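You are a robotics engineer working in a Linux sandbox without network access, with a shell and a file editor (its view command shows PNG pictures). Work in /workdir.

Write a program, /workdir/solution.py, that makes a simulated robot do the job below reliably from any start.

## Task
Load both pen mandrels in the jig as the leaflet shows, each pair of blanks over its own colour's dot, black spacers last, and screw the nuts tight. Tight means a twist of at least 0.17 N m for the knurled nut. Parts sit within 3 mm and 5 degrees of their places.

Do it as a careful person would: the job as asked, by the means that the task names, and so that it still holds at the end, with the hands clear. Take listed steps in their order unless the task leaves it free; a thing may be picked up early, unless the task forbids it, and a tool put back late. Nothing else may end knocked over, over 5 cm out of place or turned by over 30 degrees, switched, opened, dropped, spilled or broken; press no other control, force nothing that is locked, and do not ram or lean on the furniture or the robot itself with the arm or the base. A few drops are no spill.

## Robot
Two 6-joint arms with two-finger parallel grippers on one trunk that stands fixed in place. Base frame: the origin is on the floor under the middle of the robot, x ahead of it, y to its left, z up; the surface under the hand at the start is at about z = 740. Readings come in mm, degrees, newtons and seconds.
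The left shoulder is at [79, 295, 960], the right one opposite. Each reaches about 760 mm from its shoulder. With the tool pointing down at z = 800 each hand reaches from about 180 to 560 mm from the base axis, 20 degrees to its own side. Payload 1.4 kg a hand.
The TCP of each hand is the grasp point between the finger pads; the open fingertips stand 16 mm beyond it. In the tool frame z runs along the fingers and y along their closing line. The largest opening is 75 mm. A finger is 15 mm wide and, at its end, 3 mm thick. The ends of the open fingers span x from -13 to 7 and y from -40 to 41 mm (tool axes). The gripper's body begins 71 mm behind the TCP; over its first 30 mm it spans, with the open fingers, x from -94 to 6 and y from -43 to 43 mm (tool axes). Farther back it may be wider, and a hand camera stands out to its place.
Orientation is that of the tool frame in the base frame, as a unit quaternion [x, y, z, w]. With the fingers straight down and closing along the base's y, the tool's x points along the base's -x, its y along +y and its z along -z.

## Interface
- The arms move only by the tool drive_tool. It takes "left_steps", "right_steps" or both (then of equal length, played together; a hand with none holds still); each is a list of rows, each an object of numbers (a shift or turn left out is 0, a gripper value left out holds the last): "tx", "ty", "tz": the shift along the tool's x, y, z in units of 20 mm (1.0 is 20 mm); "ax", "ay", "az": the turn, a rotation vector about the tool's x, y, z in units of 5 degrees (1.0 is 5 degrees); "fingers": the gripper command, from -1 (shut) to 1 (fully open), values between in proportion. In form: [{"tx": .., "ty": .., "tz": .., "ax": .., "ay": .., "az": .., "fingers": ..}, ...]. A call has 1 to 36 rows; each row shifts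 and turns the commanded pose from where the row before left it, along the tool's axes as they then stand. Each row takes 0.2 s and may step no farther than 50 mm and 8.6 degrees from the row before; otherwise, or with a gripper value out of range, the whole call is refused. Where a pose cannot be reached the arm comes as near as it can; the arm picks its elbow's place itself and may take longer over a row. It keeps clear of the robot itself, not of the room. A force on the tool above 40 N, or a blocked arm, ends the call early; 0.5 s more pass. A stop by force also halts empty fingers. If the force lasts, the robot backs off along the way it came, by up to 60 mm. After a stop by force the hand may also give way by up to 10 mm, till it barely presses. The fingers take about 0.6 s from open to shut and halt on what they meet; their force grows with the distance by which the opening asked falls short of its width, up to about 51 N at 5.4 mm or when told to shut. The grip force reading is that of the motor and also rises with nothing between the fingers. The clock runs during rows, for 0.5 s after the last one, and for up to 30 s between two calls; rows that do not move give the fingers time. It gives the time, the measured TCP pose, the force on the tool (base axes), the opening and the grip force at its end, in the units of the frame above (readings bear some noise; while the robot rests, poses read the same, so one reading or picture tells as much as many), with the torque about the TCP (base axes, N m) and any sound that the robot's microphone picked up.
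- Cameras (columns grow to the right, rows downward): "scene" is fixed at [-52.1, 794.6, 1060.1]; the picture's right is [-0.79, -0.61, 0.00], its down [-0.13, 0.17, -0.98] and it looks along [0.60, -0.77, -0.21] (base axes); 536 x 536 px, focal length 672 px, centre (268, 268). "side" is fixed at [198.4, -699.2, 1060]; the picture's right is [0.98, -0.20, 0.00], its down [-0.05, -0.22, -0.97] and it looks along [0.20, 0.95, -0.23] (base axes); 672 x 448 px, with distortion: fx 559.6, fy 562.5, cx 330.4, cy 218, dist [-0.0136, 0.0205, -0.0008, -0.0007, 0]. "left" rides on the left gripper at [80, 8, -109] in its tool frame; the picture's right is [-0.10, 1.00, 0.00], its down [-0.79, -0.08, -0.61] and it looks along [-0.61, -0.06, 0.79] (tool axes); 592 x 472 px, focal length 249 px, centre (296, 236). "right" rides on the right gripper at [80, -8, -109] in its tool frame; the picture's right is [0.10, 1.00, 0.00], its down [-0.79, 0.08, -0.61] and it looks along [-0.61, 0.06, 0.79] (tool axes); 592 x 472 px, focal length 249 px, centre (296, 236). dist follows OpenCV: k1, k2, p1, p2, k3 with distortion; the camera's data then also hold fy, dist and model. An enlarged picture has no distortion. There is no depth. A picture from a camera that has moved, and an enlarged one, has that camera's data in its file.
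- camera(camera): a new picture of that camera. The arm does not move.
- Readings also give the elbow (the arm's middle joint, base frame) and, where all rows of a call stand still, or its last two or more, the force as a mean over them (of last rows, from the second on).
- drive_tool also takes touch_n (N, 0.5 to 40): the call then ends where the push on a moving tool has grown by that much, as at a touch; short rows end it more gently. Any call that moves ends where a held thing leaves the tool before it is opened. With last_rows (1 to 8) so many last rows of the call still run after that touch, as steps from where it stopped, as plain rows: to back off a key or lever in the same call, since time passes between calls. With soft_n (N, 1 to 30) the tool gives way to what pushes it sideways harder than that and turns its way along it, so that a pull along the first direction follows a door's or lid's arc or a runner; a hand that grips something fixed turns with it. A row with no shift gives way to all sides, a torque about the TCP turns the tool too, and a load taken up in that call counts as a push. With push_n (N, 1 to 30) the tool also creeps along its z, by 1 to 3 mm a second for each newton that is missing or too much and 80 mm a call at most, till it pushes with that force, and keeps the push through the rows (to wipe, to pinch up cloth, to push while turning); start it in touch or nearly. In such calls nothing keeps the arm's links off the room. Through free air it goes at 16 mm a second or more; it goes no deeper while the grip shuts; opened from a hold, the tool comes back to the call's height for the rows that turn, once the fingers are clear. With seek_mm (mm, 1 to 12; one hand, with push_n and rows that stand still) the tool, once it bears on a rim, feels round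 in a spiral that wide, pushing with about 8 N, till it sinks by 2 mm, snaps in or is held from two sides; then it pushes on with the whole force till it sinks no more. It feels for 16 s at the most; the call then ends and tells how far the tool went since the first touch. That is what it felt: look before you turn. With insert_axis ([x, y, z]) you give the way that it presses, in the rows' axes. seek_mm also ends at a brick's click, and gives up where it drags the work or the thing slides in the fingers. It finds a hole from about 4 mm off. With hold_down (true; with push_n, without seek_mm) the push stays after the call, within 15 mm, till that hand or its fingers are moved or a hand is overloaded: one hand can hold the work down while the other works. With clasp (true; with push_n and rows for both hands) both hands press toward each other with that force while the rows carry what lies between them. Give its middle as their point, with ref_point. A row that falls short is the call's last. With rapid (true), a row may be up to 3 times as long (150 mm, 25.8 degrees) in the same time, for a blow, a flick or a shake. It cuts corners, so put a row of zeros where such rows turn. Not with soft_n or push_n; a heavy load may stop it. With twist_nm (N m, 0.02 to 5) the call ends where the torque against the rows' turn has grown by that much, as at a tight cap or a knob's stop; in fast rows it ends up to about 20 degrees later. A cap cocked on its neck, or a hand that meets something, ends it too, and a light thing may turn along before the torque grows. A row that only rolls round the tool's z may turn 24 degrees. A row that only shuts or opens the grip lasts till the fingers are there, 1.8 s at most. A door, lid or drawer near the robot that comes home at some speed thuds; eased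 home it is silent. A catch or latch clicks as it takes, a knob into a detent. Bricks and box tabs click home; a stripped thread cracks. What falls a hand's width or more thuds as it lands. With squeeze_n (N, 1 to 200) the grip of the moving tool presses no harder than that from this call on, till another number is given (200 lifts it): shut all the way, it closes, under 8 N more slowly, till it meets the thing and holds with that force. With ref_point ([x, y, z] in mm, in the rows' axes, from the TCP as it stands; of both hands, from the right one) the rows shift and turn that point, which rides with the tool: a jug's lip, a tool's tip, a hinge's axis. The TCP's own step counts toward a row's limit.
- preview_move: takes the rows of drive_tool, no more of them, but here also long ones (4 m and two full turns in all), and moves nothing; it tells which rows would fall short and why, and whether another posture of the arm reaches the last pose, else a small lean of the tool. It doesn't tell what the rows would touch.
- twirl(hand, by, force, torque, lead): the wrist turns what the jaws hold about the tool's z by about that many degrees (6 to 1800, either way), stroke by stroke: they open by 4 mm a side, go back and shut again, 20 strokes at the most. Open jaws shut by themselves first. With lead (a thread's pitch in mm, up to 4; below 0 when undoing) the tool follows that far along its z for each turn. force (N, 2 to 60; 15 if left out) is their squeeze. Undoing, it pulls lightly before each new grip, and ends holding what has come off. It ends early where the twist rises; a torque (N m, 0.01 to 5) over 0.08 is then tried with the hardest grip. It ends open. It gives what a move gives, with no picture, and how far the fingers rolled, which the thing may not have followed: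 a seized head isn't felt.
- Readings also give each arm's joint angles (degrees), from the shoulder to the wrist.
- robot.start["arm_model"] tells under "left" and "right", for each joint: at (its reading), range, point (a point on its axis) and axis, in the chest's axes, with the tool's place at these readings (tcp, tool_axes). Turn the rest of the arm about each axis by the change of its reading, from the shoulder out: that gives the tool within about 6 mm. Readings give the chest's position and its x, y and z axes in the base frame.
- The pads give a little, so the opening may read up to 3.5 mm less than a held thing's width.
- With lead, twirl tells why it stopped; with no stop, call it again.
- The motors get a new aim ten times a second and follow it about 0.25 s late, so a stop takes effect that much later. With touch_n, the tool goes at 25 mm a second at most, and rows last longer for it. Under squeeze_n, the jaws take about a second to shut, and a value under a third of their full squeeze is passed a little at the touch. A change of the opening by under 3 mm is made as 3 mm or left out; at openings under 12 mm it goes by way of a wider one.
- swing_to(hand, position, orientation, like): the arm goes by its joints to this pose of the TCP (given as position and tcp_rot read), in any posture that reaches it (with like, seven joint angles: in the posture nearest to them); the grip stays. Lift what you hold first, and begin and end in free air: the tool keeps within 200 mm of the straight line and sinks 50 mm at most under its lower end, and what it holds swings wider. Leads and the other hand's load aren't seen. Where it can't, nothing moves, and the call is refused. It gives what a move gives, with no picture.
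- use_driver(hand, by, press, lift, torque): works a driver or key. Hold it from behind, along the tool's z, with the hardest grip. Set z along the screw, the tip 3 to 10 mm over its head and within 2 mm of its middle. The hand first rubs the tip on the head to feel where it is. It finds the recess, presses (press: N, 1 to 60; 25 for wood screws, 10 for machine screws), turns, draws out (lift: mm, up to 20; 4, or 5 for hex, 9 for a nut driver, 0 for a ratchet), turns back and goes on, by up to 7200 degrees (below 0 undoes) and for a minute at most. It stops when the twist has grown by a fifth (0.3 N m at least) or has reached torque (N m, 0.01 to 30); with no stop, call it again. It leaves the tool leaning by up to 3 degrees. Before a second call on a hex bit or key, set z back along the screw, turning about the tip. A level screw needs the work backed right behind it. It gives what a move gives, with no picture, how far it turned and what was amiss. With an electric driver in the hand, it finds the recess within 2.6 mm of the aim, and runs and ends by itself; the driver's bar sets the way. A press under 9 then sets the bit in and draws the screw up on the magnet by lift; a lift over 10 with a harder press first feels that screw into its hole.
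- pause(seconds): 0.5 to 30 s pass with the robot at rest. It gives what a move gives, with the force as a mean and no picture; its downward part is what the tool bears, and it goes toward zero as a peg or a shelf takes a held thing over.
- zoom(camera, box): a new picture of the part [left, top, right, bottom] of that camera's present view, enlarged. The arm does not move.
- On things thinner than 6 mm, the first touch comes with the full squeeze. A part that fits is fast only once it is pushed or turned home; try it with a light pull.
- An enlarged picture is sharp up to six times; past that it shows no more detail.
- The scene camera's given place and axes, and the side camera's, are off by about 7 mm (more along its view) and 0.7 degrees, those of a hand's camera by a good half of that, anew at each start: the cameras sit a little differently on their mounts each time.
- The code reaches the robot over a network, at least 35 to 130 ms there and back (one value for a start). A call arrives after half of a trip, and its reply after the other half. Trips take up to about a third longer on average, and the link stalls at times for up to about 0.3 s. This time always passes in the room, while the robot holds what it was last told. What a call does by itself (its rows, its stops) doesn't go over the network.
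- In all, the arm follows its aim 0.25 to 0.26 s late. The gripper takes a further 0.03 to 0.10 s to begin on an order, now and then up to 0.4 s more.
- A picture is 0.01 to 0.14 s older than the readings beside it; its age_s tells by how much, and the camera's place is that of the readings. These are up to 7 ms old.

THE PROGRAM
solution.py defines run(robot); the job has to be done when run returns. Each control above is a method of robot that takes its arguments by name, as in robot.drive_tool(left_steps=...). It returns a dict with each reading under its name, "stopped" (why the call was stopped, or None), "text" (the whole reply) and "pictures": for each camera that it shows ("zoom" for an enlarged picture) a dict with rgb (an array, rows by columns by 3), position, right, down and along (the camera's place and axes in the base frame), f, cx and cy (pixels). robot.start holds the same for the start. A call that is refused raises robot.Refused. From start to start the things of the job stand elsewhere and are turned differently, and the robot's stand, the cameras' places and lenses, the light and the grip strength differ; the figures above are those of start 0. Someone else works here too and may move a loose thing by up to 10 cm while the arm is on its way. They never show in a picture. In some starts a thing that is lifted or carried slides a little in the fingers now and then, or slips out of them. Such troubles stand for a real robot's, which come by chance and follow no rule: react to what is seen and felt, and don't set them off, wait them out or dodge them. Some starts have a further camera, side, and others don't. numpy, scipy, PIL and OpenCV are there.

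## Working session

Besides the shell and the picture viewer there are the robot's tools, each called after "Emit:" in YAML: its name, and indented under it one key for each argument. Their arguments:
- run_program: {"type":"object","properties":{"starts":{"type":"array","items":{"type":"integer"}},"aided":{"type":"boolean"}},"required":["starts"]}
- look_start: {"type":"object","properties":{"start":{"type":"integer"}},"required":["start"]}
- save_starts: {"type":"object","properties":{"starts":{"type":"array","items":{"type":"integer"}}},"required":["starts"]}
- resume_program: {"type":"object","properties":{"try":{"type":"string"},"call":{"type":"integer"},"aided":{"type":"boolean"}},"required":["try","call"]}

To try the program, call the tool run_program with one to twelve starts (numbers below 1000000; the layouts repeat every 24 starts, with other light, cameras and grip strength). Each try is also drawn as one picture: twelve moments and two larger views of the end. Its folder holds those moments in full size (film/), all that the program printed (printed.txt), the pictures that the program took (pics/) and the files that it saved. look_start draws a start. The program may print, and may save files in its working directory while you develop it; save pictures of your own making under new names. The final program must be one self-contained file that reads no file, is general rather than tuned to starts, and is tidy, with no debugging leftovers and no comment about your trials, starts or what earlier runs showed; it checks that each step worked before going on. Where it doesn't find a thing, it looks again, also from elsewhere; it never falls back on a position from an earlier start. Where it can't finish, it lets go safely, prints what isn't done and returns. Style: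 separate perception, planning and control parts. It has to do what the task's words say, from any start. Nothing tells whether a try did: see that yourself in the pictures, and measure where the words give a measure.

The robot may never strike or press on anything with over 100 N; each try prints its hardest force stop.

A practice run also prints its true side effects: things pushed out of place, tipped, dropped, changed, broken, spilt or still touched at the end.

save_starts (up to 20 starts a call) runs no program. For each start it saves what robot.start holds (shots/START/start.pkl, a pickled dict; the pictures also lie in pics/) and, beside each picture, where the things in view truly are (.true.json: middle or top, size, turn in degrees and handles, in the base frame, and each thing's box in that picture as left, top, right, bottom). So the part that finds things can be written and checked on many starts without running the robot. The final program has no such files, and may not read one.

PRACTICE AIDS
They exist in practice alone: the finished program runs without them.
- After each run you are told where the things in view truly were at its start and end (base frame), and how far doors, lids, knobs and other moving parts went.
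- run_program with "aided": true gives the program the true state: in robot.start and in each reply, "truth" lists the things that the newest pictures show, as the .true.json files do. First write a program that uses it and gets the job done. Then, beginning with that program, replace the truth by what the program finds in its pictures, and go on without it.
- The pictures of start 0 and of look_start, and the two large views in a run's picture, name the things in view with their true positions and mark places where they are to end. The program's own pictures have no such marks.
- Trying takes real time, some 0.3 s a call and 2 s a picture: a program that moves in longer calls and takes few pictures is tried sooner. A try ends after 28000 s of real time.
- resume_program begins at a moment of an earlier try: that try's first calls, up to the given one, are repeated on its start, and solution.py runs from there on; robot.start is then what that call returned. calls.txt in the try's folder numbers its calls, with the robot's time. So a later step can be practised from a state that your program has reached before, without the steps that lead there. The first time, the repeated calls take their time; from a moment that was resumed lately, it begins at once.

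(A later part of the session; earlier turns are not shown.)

Emit:
run_program:
  starts: [252,253,254,255,256,257,258,259,260,261,262,263]

```text
start 252: the program ran to its end; ended at 2176 s after 1229 calls; force stops 0; side effects: none; picture: runs/081_start252/film.png
truly, at the start (base frame, mm): pen mandrel middle [436.0, 300.0, 871.0], turned -90.0 degrees; steel bushing middle [527.0, -157.0, 745.0], turned -134.0 degrees; purple pen blank middle [513.0, 191.0, 765.0], turned 94.0 degrees; brass bushing middle [574.0, -197.0, 746.0], turned 177.0 degrees; purple pen blank middle [582.0, 308.0, 765.0], turned -44.0 degrees; steel bushing middle [352.0, -192.0, 745.0], turned 113.0 degrees; black spacer middle [271.0, -55.0, 748.0], turned 129.0 degrees; pen mandrel middle [504.0, 300.0, 871.0], turned -90.0 degrees; steel bushing middle [557.0, 49.0, 745.0], turned 160.0 degrees; yellow pen blank middle [351.0, 98.0, 765.0], turned -129.0 degrees; brass bushing middle [558.0, 16.0, 746.0], turned 98.0 degrees; yellow pen blank middle [604.0, 253.0, 765.0], turned 179.0 degrees; steel bushing middle [243.0, 175.0, 745.0], turned 110.0 degrees; black spacer middle [264.0, 71.0, 748.0], turned -33.0 degrees; knurled nut middle [275.0, -187.0, 745.0], turned -4.0 degrees; knurled nut middle [401.0, -119.0, 745.0], turned -2.0 degrees
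truly, at the end (base frame, mm): pen mandrel middle [440.0, -5.0, 871.0], turned -154.0 degrees; steel bushing middle [440.0, -5.0, 829.0], turned -116.0 degrees; purple pen blank middle [440.0, 105.0, 860.0], turned 92.0 degrees; brass bushing middle [440.0, -5.0, 891.0], turned -158.0 degrees; purple pen blank middle [440.0, 105.0, 922.0], turned -2.0 degrees; steel bushing middle [440.0, 105.0, 829.0], turned 155.0 degrees; black spacer middle [440.0, -5.0, 966.0], turned 145.0 degrees; pen mandrel middle [440.0, 105.0, 871.0], turned -153.0 degrees; steel bushing middle [440.0, 105.0, 952.0], turned -152.0 degrees; yellow pen blank middle [440.0, -5.0, 860.0], turned -179.0 degrees; brass bushing middle [440.0, 105.0, 891.0], turned 73.0 degrees; yellow pen blank middle [440.0, -5.0, 922.0], turned 179.0 degrees; steel bushing middle [440.0, -5.0, 952.0], turned 57.0 degrees; black spacer middle [440.0, 105.0, 966.0], turned 0.0 degrees; knurled nut middle [440.0, 105.0, 979.0], turned 63.0 degrees; knurled nut middle [440.0, -5.0, 979.0], turned 0.0 degrees
Setback: the right arm was stopped: stopped in row 9 (right hand): the held thing left the tool; the commanded pose is now the measured one.
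Trying again: the purple does not go onto the rod.
Both mandrels are loaded and their nuts are tight.

start 253: the program ran to its end; ended at 2076 s after 1118 calls; force stops 0; side effects: none; picture: runs/081_start253/film.png
truly, at the start (base frame, mm): pen mandrel middle [436.0, 300.0, 871.0], turned -90.0 degrees; steel bushing middle [566.0, -8.0, 745.0], turned 2.0 degrees; purple pen blank middle [285.0, 242.0, 765.0], turned -133.0 degrees; brass bushing middle [355.0, -44.0, 746.0], turned -125.0 degrees; purple pen blank middle [230.0, 118.0, 765.0], turned 77.0 degrees; steel bushing middle [507.0, 19.0, 745.0], turned -53.0 degrees; black spacer middle [380.0, -225.0, 748.0], turned -82.0 degrees; pen mandrel middle [504.0, 300.0, 871.0], turned -90.0 degrees; steel bushing middle [302.0, -51.0, 745.0], turned -30.0 degrees; yellow pen blank middle [409.0, 191.0, 765.0], turned -66.0 degrees; brass bushing middle [289.0, 48.0, 746.0], turned 29.0 degrees; yellow pen blank middle [463.0, 211.0, 765.0], turned -138.0 degrees; steel bushing middle [416.0, -73.0, 745.0], turned -161.0 degrees; black spacer middle [338.0, 98.0, 748.0], turned 34.0 degrees; knurled nut middle [267.0, 2.0, 745.0], turned -86.0 degrees; knurled nut middle [605.0, -70.0, 745.0], turned -130.0 degrees
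truly, at the end (base frame, mm): pen mandrel middle [440.0, -5.0, 871.0], turned -154.0 degrees; steel bushing middle [440.0, 105.0, 952.0], turned 6.0 degrees; purple pen blank middle [440.0, 105.0, 922.0], turned -93.0 degrees; brass bushing middle [440.0, -5.0, 891.0], turned -123.0 degrees; purple pen blank middle [440.0, 105.0, 860.0], turned 178.0 degrees; steel bushing middle [440.0, -5.0, 829.0], turned -126.0 degrees; black spacer middle [440.0, -5.0, 966.0], turned -50.0 degrees; pen mandrel middle [440.0, 105.0, 870.0], turned -94.0 degrees; steel bushing middle [440.0, 105.0, 829.0], turned -34.0 degrees; yellow pen blank middle [440.0, -5.0, 860.0], turned 1.0 degrees; brass bushing middle [440.0, 105.0, 891.0], turned 42.0 degrees; yellow pen blank middle [440.0, -5.0, 922.0], turned -90.0 degrees; steel bushing middle [440.0, -5.0, 952.0], turned -165.0 degrees; black spacer middle [440.0, 105.0, 966.0], turned 20.0 degrees; knurled nut middle [440.0, 105.0, 979.0], turned -39.0 degrees; knurled nut middle [440.0, -5.0, 979.0], turned -121.0 degrees
Setback: the steel is not seen where it should be.
Setback: the left arm fell short.
Both mandrels are loaded and their nuts are tight.

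start 254: the program ran to its end; ended at 2257 s after 1119 calls; force stops 0; side effects: none; picture: runs/081_start254/film.png
truly, at the start (base frame, mm): pen mandrel middle [536.0, 300.0, 871.0], turned -90.0 degrees; steel bushing middle [619.0, -21.0, 745.0], turned -111.0 degrees; purple pen blank middle [389.0, 99.0, 765.0], turned -148.0 degrees; brass bushing middle [446.0, 132.0, 746.0], turned -156.0 degrees; purple pen blank middle [634.0, 128.0, 765.0], turned -169.0 degrees; steel bushing middle [449.0, 97.0, 745.0], turned 26.0 degrees; black spacer middle [384.0, -14.0, 748.0], turned -54.0 degrees; pen mandrel middle [604.0, 300.0, 871.0], turned -90.0 degrees; steel bushing middle [728.0, -180.0, 745.0], turned 34.0 degrees; yellow pen blank middle [438.0, 172.0, 765.0], turned -139.0 degrees; brass bushing middle [679.0, 67.0, 746.0], turned 155.0 degrees; yellow pen blank middle [661.0, 186.0, 765.0], turned -139.0 degrees; steel bushing middle [477.0, -166.0, 745.0], turned -174.0 degrees; black spacer middle [449.0, 247.0, 748.0], turned -73.0 degrees; knurled nut middle [360.0, -196.0, 745.0], turned -163.0 degrees; knurled nut middle [439.0, 24.0, 745.0], turned 132.0 degrees
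truly, at the end (base frame, mm): pen mandrel middle [540.0, 105.0, 871.0], turned -93.0 degrees; steel bushing middle [540.0, 105.0, 829.0], turned -161.0 degrees; purple pen blank middle [540.0, 105.0, 860.0], turned -88.0 degrees; brass bushing middle [540.0, 105.0, 891.0], turned -134.0 degrees; purple pen blank middle [540.0, 105.0, 922.0], turned -89.0 degrees; steel bushing middle [540.0, 105.0, 952.0], turned 37.0 degrees; black spacer middle [540.0, -5.0, 966.0], turned -69.0 degrees; pen mandrel middle [540.0, -5.0, 871.0], turned -93.0 degrees; steel bushing middle [540.0, -5.0, 952.0], turned 50.0 degrees; yellow pen blank middle [540.0, -5.0, 860.0], turned -177.0 degrees; brass bushing middle [540.0, -5.0, 891.0], turned -169.0 degrees; yellow pen blank middle [540.0, -5.0, 922.0], turned -179.0 degrees; steel bushing middle [540.0, -5.0, 829.0], turned -173.0 degrees; black spacer middle [540.0, 105.0, 966.0], turned -87.0 degrees; knurled nut middle [540.0, -5.0, 979.0], turned 166.0 degrees; knurled nut middle [540.0, 105.0, 979.0], turned 141.0 degrees
Setback: the brass is not seen where it should be.
Setback: the right arm can't reach its goal.
Setback: the mandrel has slid through the fingers.
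Setback: the left arm was stopped: stopped in row 11 (left hand): the held thing left the tool; the commanded pose is now the measured one.
Setback: the left arm was stopped: stopped in row 7 (left hand): the held thing left the tool; the commanded pose is now the measured one.
Both mandrels are loaded and their nuts are tight.

start 255: the program ran to its end; ended at 2164 s after 1068 calls; force stops 0; side effects: none; picture: runs/081_start255/film.png
truly, at the start (base frame, mm): pen mandrel middle [436.0, 250.0, 871.0], turned -90.0 degrees; steel bushing middle [551.0, -278.0, 745.0], turned 105.0 degrees; purple pen blank middle [264.0, 226.0, 765.0], turned -60.0 degrees; brass bushing middle [588.0, 13.0, 746.0], turned 3.0 degrees; purple pen blank middle [421.0, 145.0, 765.0], turned -94.0 degrees; steel bushing middle [547.0, -233.0, 745.0], turned 108.0 degrees; black spacer middle [330.0, -251.0, 748.0], turned -16.0 degrees; pen mandrel middle [504.0, 250.0, 871.0], turned -90.0 degrees; steel bushing middle [228.0, -139.0, 745.0], turned 75.0 degrees; yellow pen blank middle [273.0, 149.0, 765.0], turned 177.0 degrees; brass bushing middle [291.0, -165.0, 746.0], turned -71.0 degrees; yellow pen blank middle [253.0, 18.0, 765.0], turned 53.0 degrees; steel bushing middle [558.0, -42.0, 745.0], turned 118.0 degrees; black spacer middle [305.0, -68.0, 748.0], turned 45.0 degrees; knurled nut middle [290.0, -122.0, 745.0], turned -35.0 degrees; knurled nut middle [549.0, 38.0, 745.0], turned 98.0 degrees
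truly, at the end (base frame, mm): pen mandrel middle [440.0, -55.0, 871.0], turned -154.0 degrees; steel bushing middle [440.0, -55.0, 829.0], turned 152.0 degrees; purple pen blank middle [440.0, 55.0, 922.0], turned 1.0 degrees; brass bushing middle [440.0, -55.0, 891.0], turned 24.0 degrees; purple pen blank middle [440.0, 55.0, 860.0], turned -89.0 degrees; steel bushing middle [440.0, 55.0, 829.0], turned 136.0 degrees; black spacer middle [440.0, -55.0, 966.0], turned 49.0 degrees; pen mandrel middle [440.0, 55.0, 871.0], turned -94.0 degrees; steel bushing middle [440.0, 55.0, 952.0], turned 130.0 degrees; yellow pen blank middle [440.0, -55.0, 860.0], turned 90.0 degrees; brass bushing middle [440.0, 55.0, 891.0], turned -44.0 degrees; yellow pen blank middle [440.0, -55.0, 922.0], turned -90.0 degrees; steel bushing middle [440.0, -55.0, 952.0], turned 96.0 degrees; black spacer middle [440.0, 55.0, 966.0], turned 65.0 degrees; knurled nut middle [440.0, -55.0, 979.0], turned -68.0 degrees; knurled nut middle [440.0, 55.0, 979.0], turned 143.0 degrees
Setback: the left arm was stopped: stopped in row 7 (left hand): the held thing left the tool; the commanded pose is now the measured one.
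Setback: the left arm was stopped: stopped in row 7 (left hand): the held thing left the tool; the commanded pose is now the measured one.
Both mandrels are loaded and their nuts are tight.

start 256: the program ran to its end; ended at 2273 s after 1325 calls; force stops 0; side effects: none; picture: runs/081_start256/film.png
truly, at the start (base frame, mm): pen mandrel middle [536.0, 350.0, 871.0], turned -90.0 degrees; steel bushing middle [380.0, -158.0, 745.0], turned 168.0 degrees; purple pen blank middle [404.0, 316.0, 765.0], turned -145.0 degrees; brass bushing middle [399.0, 95.0, 746.0], turned 40.0 degrees; purple pen blank middle [632.0, 152.0, 765.0], turned -136.0 degrees; steel bushing middle [410.0, 230.0, 745.0], turned 142.0 degrees; black spacer middle [449.0, 122.0, 748.0], turned 68.0 degrees; pen mandrel middle [604.0, 350.0, 871.0], turned -90.0 degrees; steel bushing middle [553.0, -23.0, 745.0], turned 70.0 degrees; yellow pen blank middle [625.0, 253.0, 765.0], turned 120.0 degrees; brass bushing middle [434.0, 5.0, 746.0], turned 107.0 degrees; yellow pen blank middle [476.0, 195.0, 765.0], turned -175.0 degrees; steel bushing middle [632.0, -96.0, 745.0], turned -82.0 degrees; black spacer middle [539.0, 208.0, 748.0], turned -32.0 degrees; knurled nut middle [380.0, 7.0, 745.0], turned 127.0 degrees; knurled nut middle [449.0, -110.0, 745.0], turned -55.0 degrees
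truly, at the end (base frame, mm): pen mandrel middle [540.0, 155.0, 871.0], turned -94.0 degrees; steel bushing middle [540.0, 45.0, 829.0], turned -178.0 degrees; purple pen blank middle [540.0, 155.0, 860.0], turned 178.0 degrees; brass bushing middle [540.0, 155.0, 891.0], turned 58.0 degrees; purple pen blank middle [540.0, 155.0, 922.0], turned -91.0 degrees; steel bushing middle [540.0, 155.0, 829.0], turned 143.0 degrees; black spacer middle [540.0, 155.0, 966.0], turned 78.0 degrees; pen mandrel middle [540.0, 45.0, 871.0], turned -154.0 degrees; steel bushing middle [540.0, 155.0, 952.0], turned 51.0 degrees; yellow pen blank middle [540.0, 45.0, 922.0], turned 90.0 degrees; brass bushing middle [540.0, 45.0, 891.0], turned 106.0 degrees; yellow pen blank middle [540.0, 45.0, 860.0], turned -178.0 degrees; steel bushing middle [540.0, 46.0, 952.0], turned -63.0 degrees; black spacer middle [540.0, 46.0, 966.0], turned -13.0 degrees; knurled nut middle [540.0, 155.0, 979.0], turned 144.0 degrees; knurled nut middle [540.0, 45.0, 979.0], turned -66.0 degrees
Both mandrels are loaded and their nuts are tight.

start 257: the program ran to its end; ended at 1923 s after 1008 calls; force stops 0; side effects: none; picture: runs/081_start257/film.png
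truly, at the start (base frame, mm): pen mandrel middle [436.0, 300.0, 871.0], turned -90.0 degrees; steel bushing middle [371.0, -71.0, 745.0], turned 64.0 degrees; purple pen blank middle [563.0, 195.0, 765.0], turned -90.0 degrees; brass bushing middle [520.0, 212.0, 746.0], turned -11.0 degrees; purple pen blank middle [556.0, 54.0, 765.0], turned -142.0 degrees; steel bushing middle [520.0, 9.0, 745.0], turned 132.0 degrees; black spacer middle [356.0, -224.0, 748.0], turned -135.0 degrees; pen mandrel middle [504.0, 300.0, 871.0], turned -90.0 degrees; steel bushing middle [269.0, 42.0, 745.0], turned 52.0 degrees; yellow pen blank middle [241.0, -35.0, 765.0], turned 137.0 degrees; brass bushing middle [410.0, -165.0, 746.0], turned 155.0 degrees; yellow pen blank middle [353.0, 83.0, 765.0], turned -137.0 degrees; steel bushing middle [469.0, -246.0, 745.0], turned -114.0 degrees; black spacer middle [361.0, -6.0, 748.0], turned 112.0 degrees; knurled nut middle [295.0, -153.0, 745.0], turned -65.0 degrees; knurled nut middle [521.0, -210.0, 745.0], turned -152.0 degrees
truly, at the end (base frame, mm): pen mandrel middle [440.0, -5.0, 870.0], turned -153.0 degrees; steel bushing middle [440.0, -5.0, 952.0], turned 60.0 degrees; purple pen blank middle [440.0, 105.0, 860.0], turned -89.0 degrees; brass bushing middle [440.0, 105.0, 891.0], turned -35.0 degrees; purple pen blank middle [440.0, 105.0, 922.0], turned -90.0 degrees; steel bushing middle [440.0, 105.0, 952.0], turned 88.0 degrees; black spacer middle [440.0, 105.0, 966.0], turned -112.0 degrees; pen mandrel middle [440.0, 105.0, 870.0], turned -154.0 degrees; steel bushing middle [440.0, 105.0, 829.0], turned 82.0 degrees; yellow pen blank middle [440.0, -5.0, 922.0], turned -90.0 degrees; brass bushing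 middle [440.0, -5.0, 891.0], turned 172.0 degrees; yellow pen blank middle [440.0, -5.0, 860.0], turned -89.0 degrees; steel bushing middle [440.0, -5.0, 829.0], turned -87.0 degrees; black spacer middle [440.0, -5.0, 966.0], turned 107.0 degrees; knurled nut middle [440.0, 105.0, 979.0], turned -39.0 degrees; knurled nut middle [440.0, -5.0, 979.0], turned -111.0 degrees
Setback: the left arm was stopped: stopped in row 6 (left hand): the held thing left the tool; the commanded pose is now the measured one.
Both mandrels are loaded and their nuts are tight.

start 258: the program ran to its end; ended at 953 s after 567 calls; force stops 0; side effects: none; picture: runs/081_start258/film.png
truly, at the start (base frame, mm): pen mandrel middle [436.0, 250.0, 871.0], turned -90.0 degrees; steel bushing middle [437.0, -205.0, 745.0], turned -41.0 degrees; purple pen blank middle [347.0, 68.0, 765.0], turned -98.0 degrees; brass bushing middle [232.0, -130.0, 746.0], turned -39.0 degrees; purple pen blank middle [322.0, 158.0, 765.0], turned -56.0 degrees; steel bushing middle [587.0, 65.0, 745.0], turned -99.0 degrees; black spacer middle [381.0, -269.0, 748.0], turned -130.0 degrees; pen mandrel middle [504.0, 250.0, 871.0], turned -90.0 degrees; steel bushing middle [267.0, -108.0, 745.0], turned -133.0 degrees; yellow pen blank middle [548.0, 69.0, 765.0], turned 70.0 degrees; brass bushing middle [537.0, 2.0, 746.0], turned 125.0 degrees; yellow pen blank middle [550.0, 111.0, 765.0], turned 78.0 degrees; steel bushing middle [231.0, -223.0, 745.0], turned -51.0 degrees; black spacer middle [401.0, -132.0, 748.0], turned 114.0 degrees; knurled nut middle [327.0, -152.0, 745.0], turned 32.0 degrees; knurled nut middle [496.0, -193.0, 745.0], turned 58.0 degrees
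truly, at the end (base frame, mm): pen mandrel middle [440.0, -55.0, 871.0], turned -153.0 degrees; steel bushing middle [440.0, -55.0, 829.0], turned -26.0 degrees; purple pen blank middle [365.0, 309.0, 750.0], turned 10.0 degrees; brass bushing middle [440.0, 55.0, 891.0], turned 22.0 degrees; purple pen blank middle [440.0, 55.0, 860.0], turned 3.0 degrees; steel bushing middle [587.0, 65.0, 745.0], turned -99.0 degrees; black spacer middle [381.0, -269.0, 748.0], turned -130.0 degrees; pen mandrel middle [440.0, 55.0, 871.0], turned -153.0 degrees; steel bushing middle [440.0, 55.0, 829.0], turned -86.0 degrees; yellow pen blank middle [440.0, -55.0, 922.0], turned -87.0 degrees; brass bushing middle [440.0, -55.0, 891.0], turned 67.0 degrees; yellow pen blank middle [440.0, -55.0, 860.0], turned -178.0 degrees; steel bushing middle [231.0, -223.0, 745.0], turned -51.0 degrees; black spacer middle [401.0, -132.0, 748.0], turned 114.0 degrees; knurled nut middle [327.0, -152.0, 745.0], turned 32.0 degrees; knurled nut middle [496.0, -193.0, 745.0], turned 58.0 degrees
Setback: the left arm was stopped: stopped in row 29 (left hand): the held thing left the tool; the commanded pose is now the measured one.
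The job is not done: no hand can get at the next part.
The purple side still lacks: blank, steel, spacer, nut.
The yellow side still lacks: steel, spacer, nut.

start 259: the program ran to its end; ended at 1974 s after 1020 calls; force stops 0; side effects: none; picture: runs/081_start259/film.png
truly, at the start (base frame, mm): pen mandrel middle [536.0, 250.0, 871.0], turned -90.0 degrees; steel bushing middle [433.0, 15.0, 745.0], turned 22.0 degrees; purple pen blank middle [617.0, 148.0, 765.0], turned 13.0 degrees; brass bushing middle [538.0, -262.0, 746.0], turned 131.0 degrees; purple pen blank middle [407.0, 162.0, 765.0], turned -59.0 degrees; steel bushing middle [396.0, -273.0, 745.0], turned -28.0 degrees; black spacer middle [344.0, -224.0, 748.0], turned -47.0 degrees; pen mandrel middle [604.0, 250.0, 871.0], turned -90.0 degrees; steel bushing middle [436.0, 99.0, 745.0], turned 171.0 degrees; yellow pen blank middle [543.0, 167.0, 765.0], turned -63.0 degrees; brass bushing middle [478.0, -149.0, 746.0], turned 177.0 degrees; yellow pen blank middle [334.0, 227.0, 765.0], turned 168.0 degrees; steel bushing middle [435.0, -75.0, 745.0], turned -168.0 degrees; black spacer middle [638.0, -67.0, 748.0], turned 158.0 degrees; knurled nut middle [376.0, -14.0, 745.0], turned 62.0 degrees; knurled nut middle [484.0, -204.0, 745.0], turned -107.0 degrees
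truly, at the end (base frame, mm): pen mandrel middle [540.0, 55.0, 871.0], turned -94.0 degrees; steel bushing middle [540.0, 55.0, 829.0], turned 76.0 degrees; purple pen blank middle [540.0, 55.0, 922.0], turned 2.0 degrees; brass bushing middle [540.0, -55.0, 891.0], turned 158.0 degrees; purple pen blank middle [540.0, 55.0, 860.0], turned 2.0 degrees; steel bushing middle [540.0, -55.0, 952.0], turned 5.0 degrees; black spacer middle [540.0, -55.0, 966.0], turned -44.0 degrees; pen mandrel middle [540.0, -55.0, 870.0], turned -154.0 degrees; steel bushing middle [540.0, 55.0, 952.0], turned 168.0 degrees; yellow pen blank middle [540.0, -55.0, 922.0], turned 179.0 degrees; brass bushing middle [540.0, 55.0, 891.0], turned -173.0 degrees; yellow pen blank middle [540.0, -55.0, 860.0], turned 92.0 degrees; steel bushing middle [540.0, -55.0, 829.0], turned -172.0 degrees; black spacer middle [540.0, 55.0, 966.0], turned -165.0 degrees; knurled nut middle [540.0, 55.0, 979.0], turned 67.0 degrees; knurled nut middle [540.0, -55.0, 979.0], turned -108.0 degrees
Setback: the steel is not seen where it should be.
Both mandrels are loaded and their nuts are tight.

start 260: the program ran to its end; ended at 2450 s after 1310 calls; force stops 0; side effects: none; picture: runs/081_start260/film.png
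truly, at the start (base frame, mm): pen mandrel middle [486.0, 200.0, 871.0], turned -90.0 degrees; steel bushing middle [368.0, 64.0, 745.0], turned -70.0 degrees; purple pen blank middle [478.0, 107.0, 765.0], turned -13.0 degrees; brass bushing middle [617.0, -140.0, 746.0], turned -170.0 degrees; purple pen blank middle [385.0, 143.0, 765.0], turned 156.0 degrees; steel bushing middle [381.0, -77.0, 745.0], turned 154.0 degrees; black spacer middle [469.0, -272.0, 748.0], turned 169.0 degrees; pen mandrel middle [554.0, 200.0, 871.0], turned -90.0 degrees; steel bushing middle [565.0, -179.0, 745.0], turned 151.0 degrees; yellow pen blank middle [332.0, -40.0, 765.0], turned 125.0 degrees; brass bushing middle [375.0, -184.0, 746.0], turned -180.0 degrees; yellow pen blank middle [365.0, -140.0, 765.0], turned -24.0 degrees; steel bushing middle [513.0, -211.0, 745.0], turned 64.0 degrees; black spacer middle [307.0, -224.0, 748.0], turned -108.0 degrees; knurled nut middle [299.0, -267.0, 745.0], turned -22.0 degrees; knurled nut middle [450.0, -181.0, 745.0], turned 8.0 degrees
truly, at the end (base frame, mm): pen mandrel middle [490.0, 5.0, 871.0], turned -94.0 degrees; steel bushing middle [490.0, 5.0, 829.0], turned -87.0 degrees; purple pen blank middle [490.0, 5.0, 922.0], turned 0.0 degrees; brass bushing middle [490.0, 5.0, 891.0], turned -163.0 degrees; purple pen blank middle [490.0, 5.0, 860.0], turned -177.0 degrees; steel bushing middle [490.0, -105.0, 952.0], turned 137.0 degrees; black spacer middle [490.0, -105.0, 966.0], turned 174.0 degrees; pen mandrel middle [490.0, -105.0, 871.0], turned -154.0 degrees; steel bushing middle [490.0, 5.0, 952.0], turned 154.0 degrees; yellow pen blank middle [490.0, -105.0, 922.0], turned 180.0 degrees; brass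 bushing middle [490.0, -105.0, 891.0], turned 176.0 degrees; yellow pen blank middle [490.0, -105.0, 860.0], turned -88.0 degrees; steel bushing middle [490.0, -105.0, 829.0], turned 70.0 degrees; black spacer middle [490.0, 5.0, 966.0], turned -83.0 degrees; knurled nut middle [490.0, 5.0, 979.0], turned 167.0 degrees; knurled nut middle [490.0, -105.0, 979.0], turned 8.0 degrees
Setback: the right arm was stopped: stopped in row 15 (right hand): the held thing left the tool; the commanded pose is now the measured one.
Setback: the right arm was stopped: stopped in row 7 (right hand): the held thing left the tool; the commanded pose is now the measured one.
Both mandrels are loaded and their nuts are tight.

start 261: the program ran to its end; ended at 2086 s after 1089 calls; force stops 0; side effects: none; picture: runs/081_start261/film.png
truly, at the start (base frame, mm): pen mandrel middle [436.0, 300.0, 871.0], turned -90.0 degrees; steel bushing middle [432.0, -157.0, 745.0], turned -42.0 degrees; purple pen blank middle [570.0, 11.0, 765.0], turned -150.0 degrees; brass bushing middle [360.0, -122.0, 746.0], turned 167.0 degrees; purple pen blank middle [571.0, 63.0, 765.0], turned -169.0 degrees; steel bushing middle [389.0, 236.0, 745.0], turned 164.0 degrees; black spacer middle [368.0, -50.0, 748.0], turned -149.0 degrees; pen mandrel middle [504.0, 300.0, 871.0], turned -90.0 degrees; steel bushing middle [488.0, -83.0, 745.0], turned 105.0 degrees; yellow pen blank middle [531.0, 71.0, 765.0], turned -141.0 degrees; brass bushing middle [331.0, 114.0, 746.0], turned -61.0 degrees; yellow pen blank middle [300.0, 33.0, 765.0], turned -54.0 degrees; steel bushing middle [545.0, -36.0, 745.0], turned 13.0 degrees; black spacer middle [272.0, -45.0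, 748.0], turned -60.0 degrees; knurled nut middle [328.0, -165.0, 745.0], turned -24.0 degrees; knurled nut middle [223.0, -229.0, 745.0], turned 112.0 degrees
truly, at the end (base frame, mm): pen mandrel middle [440.0, -5.0, 871.0], turned -154.0 degrees; steel bushing middle [440.0, -5.0, 829.0], turned -19.0 degrees; purple pen blank middle [440.0, 105.0, 860.0], turned 1.0 degrees; brass bushing middle [440.0, 105.0, 891.0], turned -177.0 degrees; purple pen blank middle [440.0, 105.0, 922.0], turned -90.0 degrees; steel bushing middle [440.0, 105.0, 829.0], turned 131.0 degrees; black spacer middle [440.0, 105.0, 966.0], turned -151.0 degrees; pen mandrel middle [440.0, 105.0, 870.0], turned -94.0 degrees; steel bushing middle [440.0, -5.0, 952.0], turned 102.0 degrees; yellow pen blank middle [440.0, -5.0, 922.0], turned 90.0 degrees; brass bushing middle [440.0, -5.0, 891.0], turned -72.0 degrees; yellow pen blank middle [440.0, -5.0, 860.0], turned 3.0 degrees; steel bushing middle [440.0, 105.0, 952.0], turned 9.0 degrees; black spacer middle [440.0, -5.0, 966.0], turned -49.0 degrees; knurled nut middle [440.0, 105.0, 979.0], turned 20.0 degrees; knurled nut middle [440.0, -5.0, 979.0], turned 154.0 degrees
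Both mandrels are loaded and their nuts are tight.

start 262: the program ran to its end; ended at 2229 s after 1156 calls; force stops 0; side effects: none; picture: runs/081_start262/film.png
truly, at the start (base frame, mm): pen mandrel middle [436.0, 300.0, 871.0], turned -90.0 degrees; steel bushing middle [384.0, 160.0, 745.0], turned 86.0 degrees; purple pen blank middle [353.0, 199.0, 765.0], turned 104.0 degrees; brass bushing middle [322.0, -175.0, 746.0], turned -165.0 degrees; purple pen blank middle [344.0, -17.0, 765.0], turned -174.0 degrees; steel bushing middle [348.0, 113.0, 745.0], turned 66.0 degrees; black spacer middle [240.0, -229.0, 748.0], turned 13.0 degrees; pen mandrel middle [504.0, 300.0, 871.0], turned -90.0 degrees; steel bushing middle [429.0, 192.0, 745.0], turned 16.0 degrees; yellow pen blank middle [566.0, 41.0, 765.0], turned 124.0 degrees; brass bushing middle [381.0, -114.0, 746.0], turned -46.0 degrees; yellow pen blank middle [289.0, 247.0, 765.0], turned 23.0 degrees; steel bushing middle [255.0, -68.0, 745.0], turned 49.0 degrees; black spacer middle [527.0, 91.0, 748.0], turned -124.0 degrees; knurled nut middle [325.0, -85.0, 745.0], turned 171.0 degrees; knurled nut middle [442.0, -93.0, 745.0], turned 154.0 degrees
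truly, at the end (base frame, mm): pen mandrel middle [440.0, 105.0, 870.0], turned -94.0 degrees; steel bushing middle [440.0, -5.0, 952.0], turned 75.0 degrees; purple pen blank middle [440.0, 105.0, 922.0], turned 89.0 degrees; brass bushing middle [440.0, 105.0, 891.0], turned -141.0 degrees; purple pen blank middle [440.0, 105.0, 860.0], turned -90.0 degrees; steel bushing middle [440.0, -5.0, 829.0], turned 51.0 degrees; black spacer middle [440.0, -5.0, 966.0], turned 35.0 degrees; pen mandrel middle [440.0, -5.0, 870.0], turned -93.0 degrees; steel bushing middle [440.0, 105.0, 829.0], turned 29.0 degrees; yellow pen blank middle [440.0, -5.0, 922.0], turned 0.0 degrees; brass bushing middle [440.0, -5.0, 891.0], turned -38.0 degrees; yellow pen blank middle [440.0, -5.0, 860.0], turned 90.0 degrees; steel bushing middle [440.0, 105.0, 952.0], turned -48.0 degrees; black spacer middle [440.0, 105.0, 966.0], turned -60.0 degrees; knurled nut middle [440.0, 105.0, 979.0], turned -144.0 degrees; knurled nut middle [440.0, -5.0, 979.0], turned 162.0 degrees
Setback: the mandrel has slid through the fingers.
Setback: the left arm was stopped: stopped in row 10 (left hand): the held thing left the tool; the commanded pose is now the measured one.
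Both mandrels are loaded and their nuts are tight.

start 263: the program ran to its end; ended at 2180 s after 1141 calls; force stops 0; side effects: none; picture: runs/081_start263/film.png
truly, at the start (base frame, mm): pen mandrel middle [536.0, 300.0, 871.0], turned -90.0 degrees; steel bushing middle [663.0, -193.0, 745.0], turned -109.0 degrees; purple pen blank middle [561.0, 207.0, 765.0], turned 54.0 degrees; brass bushing middle [389.0, 72.0, 746.0], turned 102.0 degrees; purple pen blank middle [689.0, 116.0, 765.0], turned 57.0 degrees; steel bushing middle [637.0, 99.0, 745.0], turned -63.0 degrees; black spacer middle [464.0, -76.0, 748.0], turned -164.0 degrees; pen mandrel middle [604.0, 300.0, 871.0], turned -90.0 degrees; steel bushing middle [370.0, -109.0, 745.0], turned -176.0 degrees; yellow pen blank middle [445.0, 243.0, 765.0], turned 129.0 degrees; brass bushing middle [423.0, 103.0, 746.0], turned -171.0 degrees; yellow pen blank middle [730.0, 327.0, 765.0], turned 57.0 degrees; steel bushing middle [515.0, -114.0, 745.0], turned -80.0 degrees; black spacer middle [611.0, -63.0, 748.0], turned 12.0 degrees; knurled nut middle [546.0, -232.0, 745.0], turned 117.0 degrees; knurled nut middle [349.0, -19.0, 745.0], turned -94.0 degrees
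truly, at the end (base frame, mm): pen mandrel middle [540.0, 105.0, 870.0], turned -93.0 degrees; steel bushing middle [540.0, 105.0, 952.0], turned -59.0 degrees; purple pen blank middle [540.0, 105.0, 860.0], turned 92.0 degrees; brass bushing middle [540.0, 105.0, 891.0], turned 121.0 degrees; purple pen blank middle [540.0, 105.0, 922.0], turned 90.0 degrees; steel bushing middle [540.0, 105.0, 829.0], turned -46.0 degrees; black spacer middle [540.0, 105.0, 966.0], turned -142.0 degrees; pen mandrel middle [540.0, -5.0, 871.0], turned -154.0 degrees; steel bushing middle [540.0, -4.0, 829.0], turned -177.0 degrees; yellow pen blank middle [540.0, -5.0, 922.0], turned 178.0 degrees; brass bushing middle [540.0, -5.0, 891.0], turned 178.0 degrees; yellow pen blank middle [540.0, -5.0, 860.0], turned 90.0 degrees; steel bushing middle [540.0, -5.0, 952.0], turned -67.0 degrees; black spacer middle [540.0, -5.0, 966.0], turned -3.0 degrees; knurled nut middle [540.0, -5.0, 979.0], turned 113.0 degrees; knurled nut middle [540.0, 105.0, 979.0], turned -76.0 degrees
Both mandrels are loaded and their nuts are tight.
```

View /workdir/runs/081_start258/film.png

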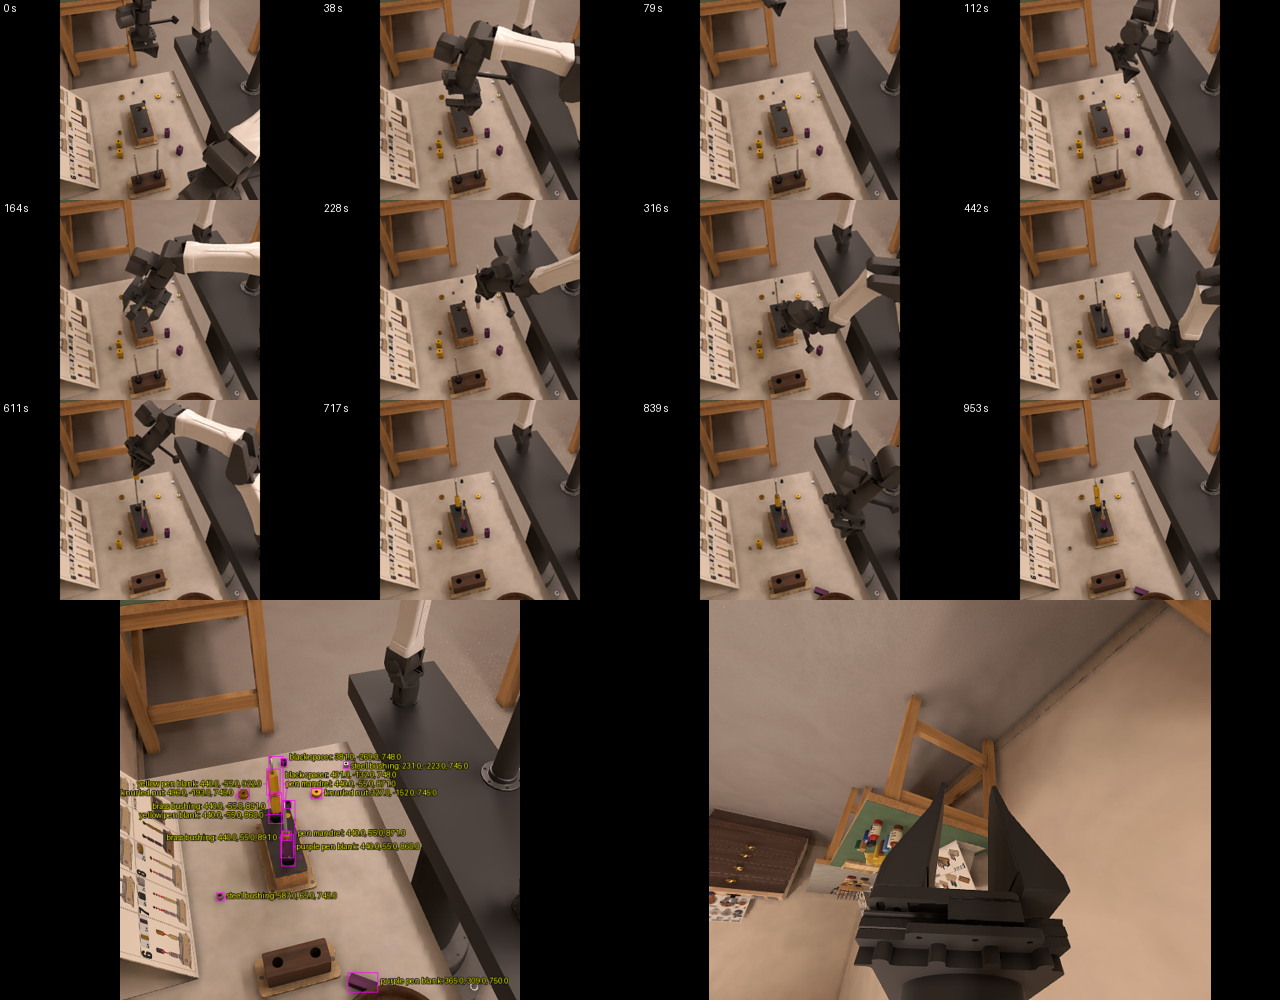

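View /workdir/runs/081_start263/film.png

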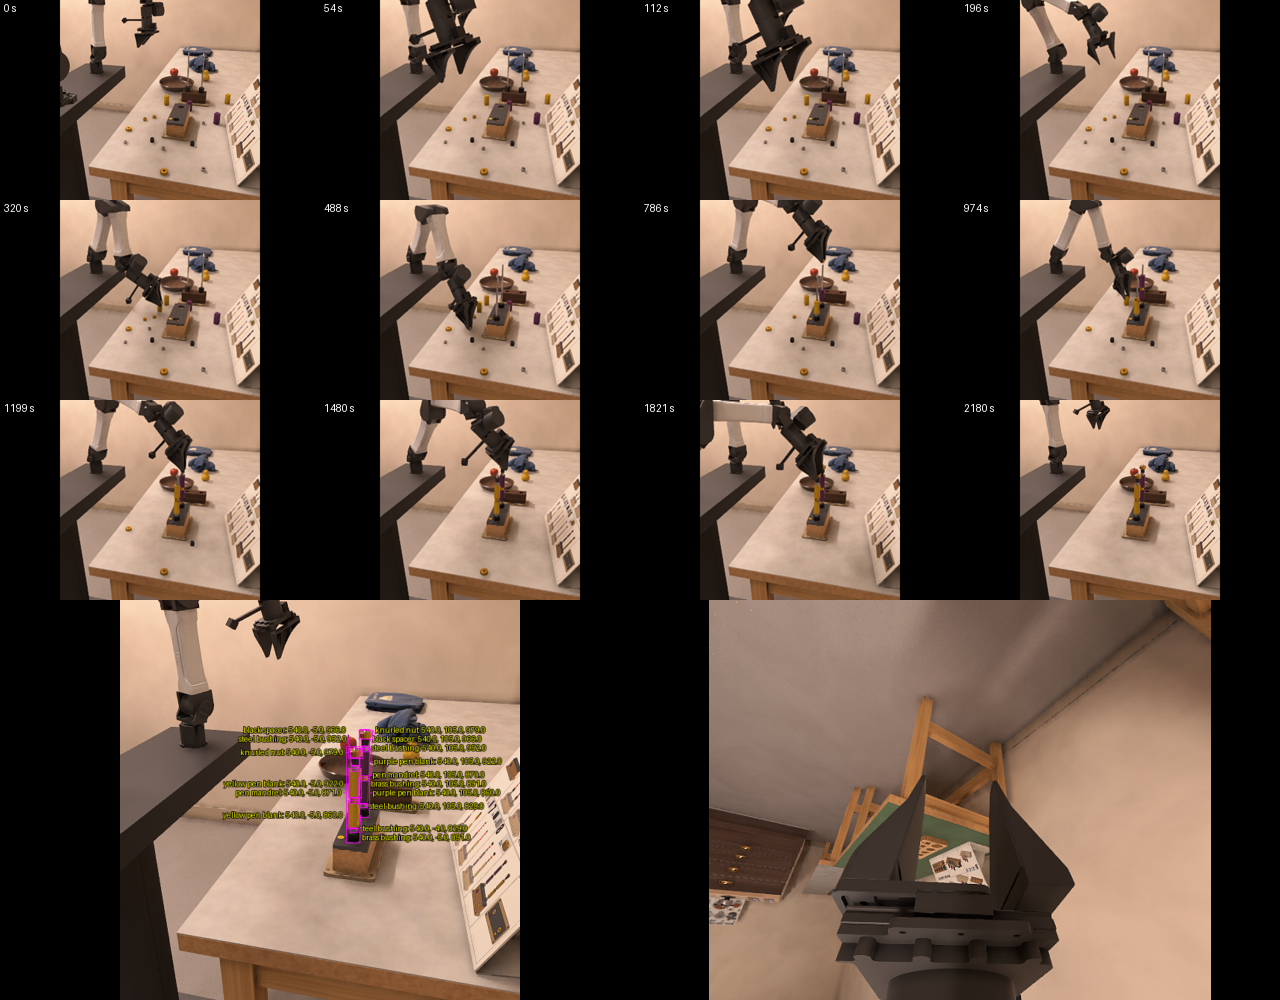

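```bash
cd /workdir; cmp solution.py runs/081_start258/solution.py && echo same; tail -40 runs/081_start258/calls.txt | tr '\n' ';'; grep -n "def next_transfer" -B95 -A45 src/d_planning.py
```

```text
same
528 877.4 s drive_tool;529 877.5 s zoom;530 878.6 s swing_to;531 886.6 s drive_tool;532 888.0 s drive_tool;533 889.1 s drive_tool;534 890.0 s swing_to;535 897.9 s drive_tool;536 901.1 s drive_tool;537 901.2 s zoom;538 902.8 s drive_tool;539 904.2 s drive_tool;540 906.6 s drive_tool;541 906.7 s zoom;542 908.2 s drive_tool;543 908.3 s zoom;544 910.4 s drive_tool;545 912.8 s drive_tool;546 915.2 s drive_tool;547 915.3 s zoom;548 916.1 s swing_to;549 924.0 s drive_tool;550 925.8 s drive_tool;551 925.9 s zoom;552 928.0 s drive_tool;553 928.1 s zoom;554 928.2 s zoom;555 929.9 s drive_tool;556 930.0 s zoom;557 932.2 s drive_tool;558 935.0 s drive_tool;559 935.1 s zoom;560 937.3 s drive_tool;561 938.5 s drive_tool;562 940.7 s drive_tool;563 940.8 s zoom;564 941.4 s zoom;565 943.5 s swing_to;566 951.4 s drive_tool;567 953.0 s drive_tool;711-    """The fewest neighbours that keep the hands from taking a part at less than this cost; none if moving them won't help."""
712-    apart = {other: level_distance(other.at, body.middle) for other in world.loose(*PARTS) if other is not body}
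713-    blockers = [other for other in sorted(apart, key=apart.get, reverse=True) if apart[other] < 190]
714-    if within_reach(arms, world, body, most) or not within_reach(arms, world.changed(blockers), body, most):
715-        return []
716-    for other in list(blockers):
717-        if within_reach(arms, world.changed([each for each in blockers if each is not other]), body, most):
718-            blockers.remove(other)
719-    return blockers
720-
721-
722-def clear_way(arms, world, body, most, depth=1):
723-    """A way to move one of those neighbours."""
724-    blockers = blockers_of(arms, world, body, most)
725-    option = cheapest(relay(arms, world, other, lambda after, _: within_reach(arms, after.changed(blockers), body, most),
726-                            upright=not other.lying) for other in blockers)
727-    return option or cheapest(clear_way(arms, world, other, most, depth - 1) for other in blockers if depth)
728-
729-
730-def suiting(arms, stacks, most):
731-    """A test of whether a part can be taken to one of the stacks at less than this cost."""
732-    def suits(world, part):
733-        direct = cheapest(direct_transfer(arms, world, [part], stack) for stack in stacks)
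734-        return direct is not None and direct.cost < most
735-    return suits
736-
737-
738-def bring_out(arms, world, bodies, stacks):
739-    """A step toward having one of these parts where it can be taken to one of the stacks."""
740-    def stand_in_the_open(body):
741-        return (relay(arms, world, body, suiting(arms, stacks, EASY)) or relay(arms, world, body, suiting(arms, stacks, np.inf)))
742-
743-    def shift(body):
744-        return body.lying and relay(arms, world, body, lambda after, part: standing_cost(arms, after, part) < 6, upright=False)
745-
746-    best = None
747-    for step in (stand_in_the_open, shift, *(partial(clear_way, arms, world, most=most) for most in (ROOMY, RISKY, np.inf))):
748-        best = cheapest([best, *map(step, bodies)])
749-        if best and best.cost < RISKY:
750-            break
751-    return best
752-
753-
754-def raised(chain, pose, mandrel, height):
755-    """Poses by which a hand that holds a lying mandrel at this height draws it up till it hangs."""
756-    ways = -np.outer(np.linspace(0, height, 9), mandrel.axes[:, 2])
757-    level = ways[np.abs(level_distance(pose[:3, 3] + ways, chain.points[0]) - 370).argmin()]
758-    angles = np.radians(np.arange(15.0, 91, 15))[:, None]
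759-    return shifted(pose, (1 - np.cos(angles)) * level + np.sin(angles) * height * UP)
760-
761-
762-def hanging_pose(arm, pose):
763-    """The steep pose of the tool at this place from which its camera best sees a hanging mandrel."""
764-    poses = pose_of(pose[:3, 3], tool_axes(bearing(forward(pose)), np.array([28.0, 18, 8, 0])))
765-    joints, reached = arm.chain.solve(poses, arm.joints)
766-    return poses[np.argmax(reached & (slack_of(arm.chain, joints) > 3))]
767-
768-
769-def hole_under(world, place):
770-    """Where a mandrel stands that has slid into a hole right under this place; None if there is no hole."""
771-    rack = world.of_kind("rack")[0]
772-    floors = ([rack.point([side * RACK_PITCH / 2, 0, RACK_SEAT]) for side in (1, -1)]
773-              + [stack.socket - SHANK * UP for stack in world.stacks])
774-    return next((floor for floor in floors if level_distance(floor, place) < 12), None)
775-
776-
777-def parking_pose(arm, world):
778-    """The pose of the held mandrel on the nearest free spot; it leans if the hand can't get so flat."""
779-    spots = world.spots[distances(world.spots + 8 * UP, world.solids()) > 25]
780-    to_tool, options = np.linalg.inv(arm.load.pose), []
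781-    lean = max(np.degrees(np.arccos(-to_tool[2, 2])) - FLATTEST, 0) * np.cross(UP, forward(to_tool))
782-    for spot in sorted(spots, key=lambda spot: level_distance(spot, arm.held.at)):
783-        azimuths = bearing(spot - arm.chain.points[0]) + np.array([0.0, 25, -25]) - bearing(forward(to_tool))
784-        poses = pose_of(spot, yawed(azimuths) @ turned(lean))
785-        stages = ((0, 0, 10), (0, JIG_HEIGHT + 14, 10), (STAND_OFF, 0, 10))
786-        costs = stance_costs(arm.chain, poses @ to_tool, stages, world.solids(), FULL_GAP / 2)
787-        if costs.min() < np.inf and within_reach([arm], world, arm.load.posed(poses[costs.argmin()]), 7):
788-            room = distances(spot[None] + 8 * UP, world.solids())[0]
789-            options.append((costs.min() + level_distance(spot, arm.held.at) / 40 - min(room, 60) / 10, poses[costs.argmin()]))
790-        if len(options) > 7:
791-            break
792-    return min(options, key=lambda option: option[0], default=(0, None))[1]
793-
794-
795-def shut_in(arms, world):
796-    """The parts that the hands could hardly get at with the mandrels in the jig, and the stacks as they then are."""
797-    later = world.changed(world.loose("mandrel", *PARTS))
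798-    stacks = [copy(stack) for stack in world.stacks]
799-    for stack in stacks:
800-        mandrel = Body("mandrel", np.zeros(3))
801-        stack.bodies = [replace(mandrel, at=stack.seat(mandrel))]
802-        later.clutter = later.clutter + [column(stack.socket, 18, MANDREL - SHANK)]
803-    return [part for part in world.loose(*PARTS) if not within_reach(arms, later, part, ROOMY)], stacks
804-
805-
806:def next_transfer(arms, world):
807-    """What to move next, going through the leaflet's steps on both mandrels in turn."""
808-    level = min(len(stack.bodies) for stack in world.stacks)
809-    stacks = [stack for stack in world.stacks if len(stack.bodies) == level]
810-    urgent, later = [part for part in world.loose(*PARTS) if part.at[2] > TABLE + 40], stacks
811-    if not any(stack.bodies for stack in world.stacks):
812-        urgent, later = shut_in(arms, world)
813-    early = bring_out(arms, world, urgent, later)        # they would only get harder to reach
814-    if early:
815-        return early
816-    option = (cheapest(raising(arms, world, mandrel) for mandrel in world.loose("mandrel") if mandrel.lying)
817-              or cheapest(direct_transfer(arms, world, world.loose(stack.needs), stack) for stack in stacks))
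818-    if option is None and level == 0:
819-        return cheapest(clear_way(arms, world, mandrel, np.inf) for mandrel in world.loose("mandrel"))
820-    if option is None:
821-        return cheapest(bring_out(arms, world, world.loose(stack.needs), [stack]) for stack in stacks)
822-    if level > 0 and option.cost > EASY + 1:
823-        detour = cheapest([relay(arms, world, option.body, suiting(arms, [option.goal], EASY)),
824-                           clear_way(arms, world, option.body, ROOMY)])
825-        return detour if detour and detour.cost + 3 < option.cost else option
826-    return option
```

```bash
cd /workdir; python3 -m py_compile solution.py && cmp solution.py runs/081_start263/solution.py && cmp solution.py runs/080_start240/solution.py && echo "final = tested"; sed -n 1,30p solution.py; grep -n -E "^(import|from) " solution.py | wc -l; grep -c "left the tool" runs/08[01]_start*/printed.txt | grep -v ":0"; grep -l "slid" runs/08[01]_start*/printed.txt; grep -l "Both mandrels" runs/08[01]_start*/printed.txt | wc -l
```

```text
final = tested
"""Load two pen mandrels in their jig and screw the nuts tight.

Lengths are in mm and angles in degrees, in the robot's base frame.  The file has four parts:
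perception, the arms' calibration, planning and control, followed by the job itself.
"""
from contextlib import suppress
from copy import copy
from dataclasses import dataclass, field, replace
from functools import cached_property, partial
from itertools import combinations, product, starmap

import cv2
import numpy as np
from scipy.sparse.csgraph import dijkstra
from scipy.spatial.transform import Rotation

# ======================================================================================
# Dimensions of the kit and of the hand
# ======================================================================================

TABLE = 740.0
AREA = ((190.0, 760.0), (-680.0, 680.0))                         # the table within the arms' reach
UP = np.array([0.0, 0.0, 1.0])

PARTS = {"steel": (6.5, 11.0), "brass": (8.0, 12.0), "spacer": (7.5, 16.0), "nut": (12.5, 11.0),
         "yellow": (9.5, 50.0), "purple": (9.5, 50.0)}           # half width and height
BLANKS = ("yellow", "purple")
COUNTS = {"mandrel": 2, "steel": 4, "brass": 2, "spacer": 2, "nut": 2, "yellow": 2, "purple": 2}
ORDER = ("mandrel", "steel", "blank", "brass", "blank", "steel", "spacer", "nut")
WEIGHTS = {"steel": 0.08, "brass": 0.16, "spacer": 0.1, "nut": 0.4, "yellow": 0.2, "purple": 0.2, "mandrel": 2.0}
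9
runs/080_start241/printed.txt:1
runs/080_start243/printed.txt:1
runs/080_start245/printed.txt:2
runs/080_start249/printed.txt:1
runs/080_start251/printed.txt:1
runs/081_start252/printed.txt:1
runs/081_start254/printed.txt:2
runs/081_start255/printed.txt:2
runs/081_start257/printed.txt:1
runs/081_start258/printed.txt:1
runs/081_start260/printed.txt:2
runs/081_start262/printed.txt:1
runs/080_start245/printed.txt
runs/081_start254/printed.txt
runs/081_start262/printed.txt
21
```

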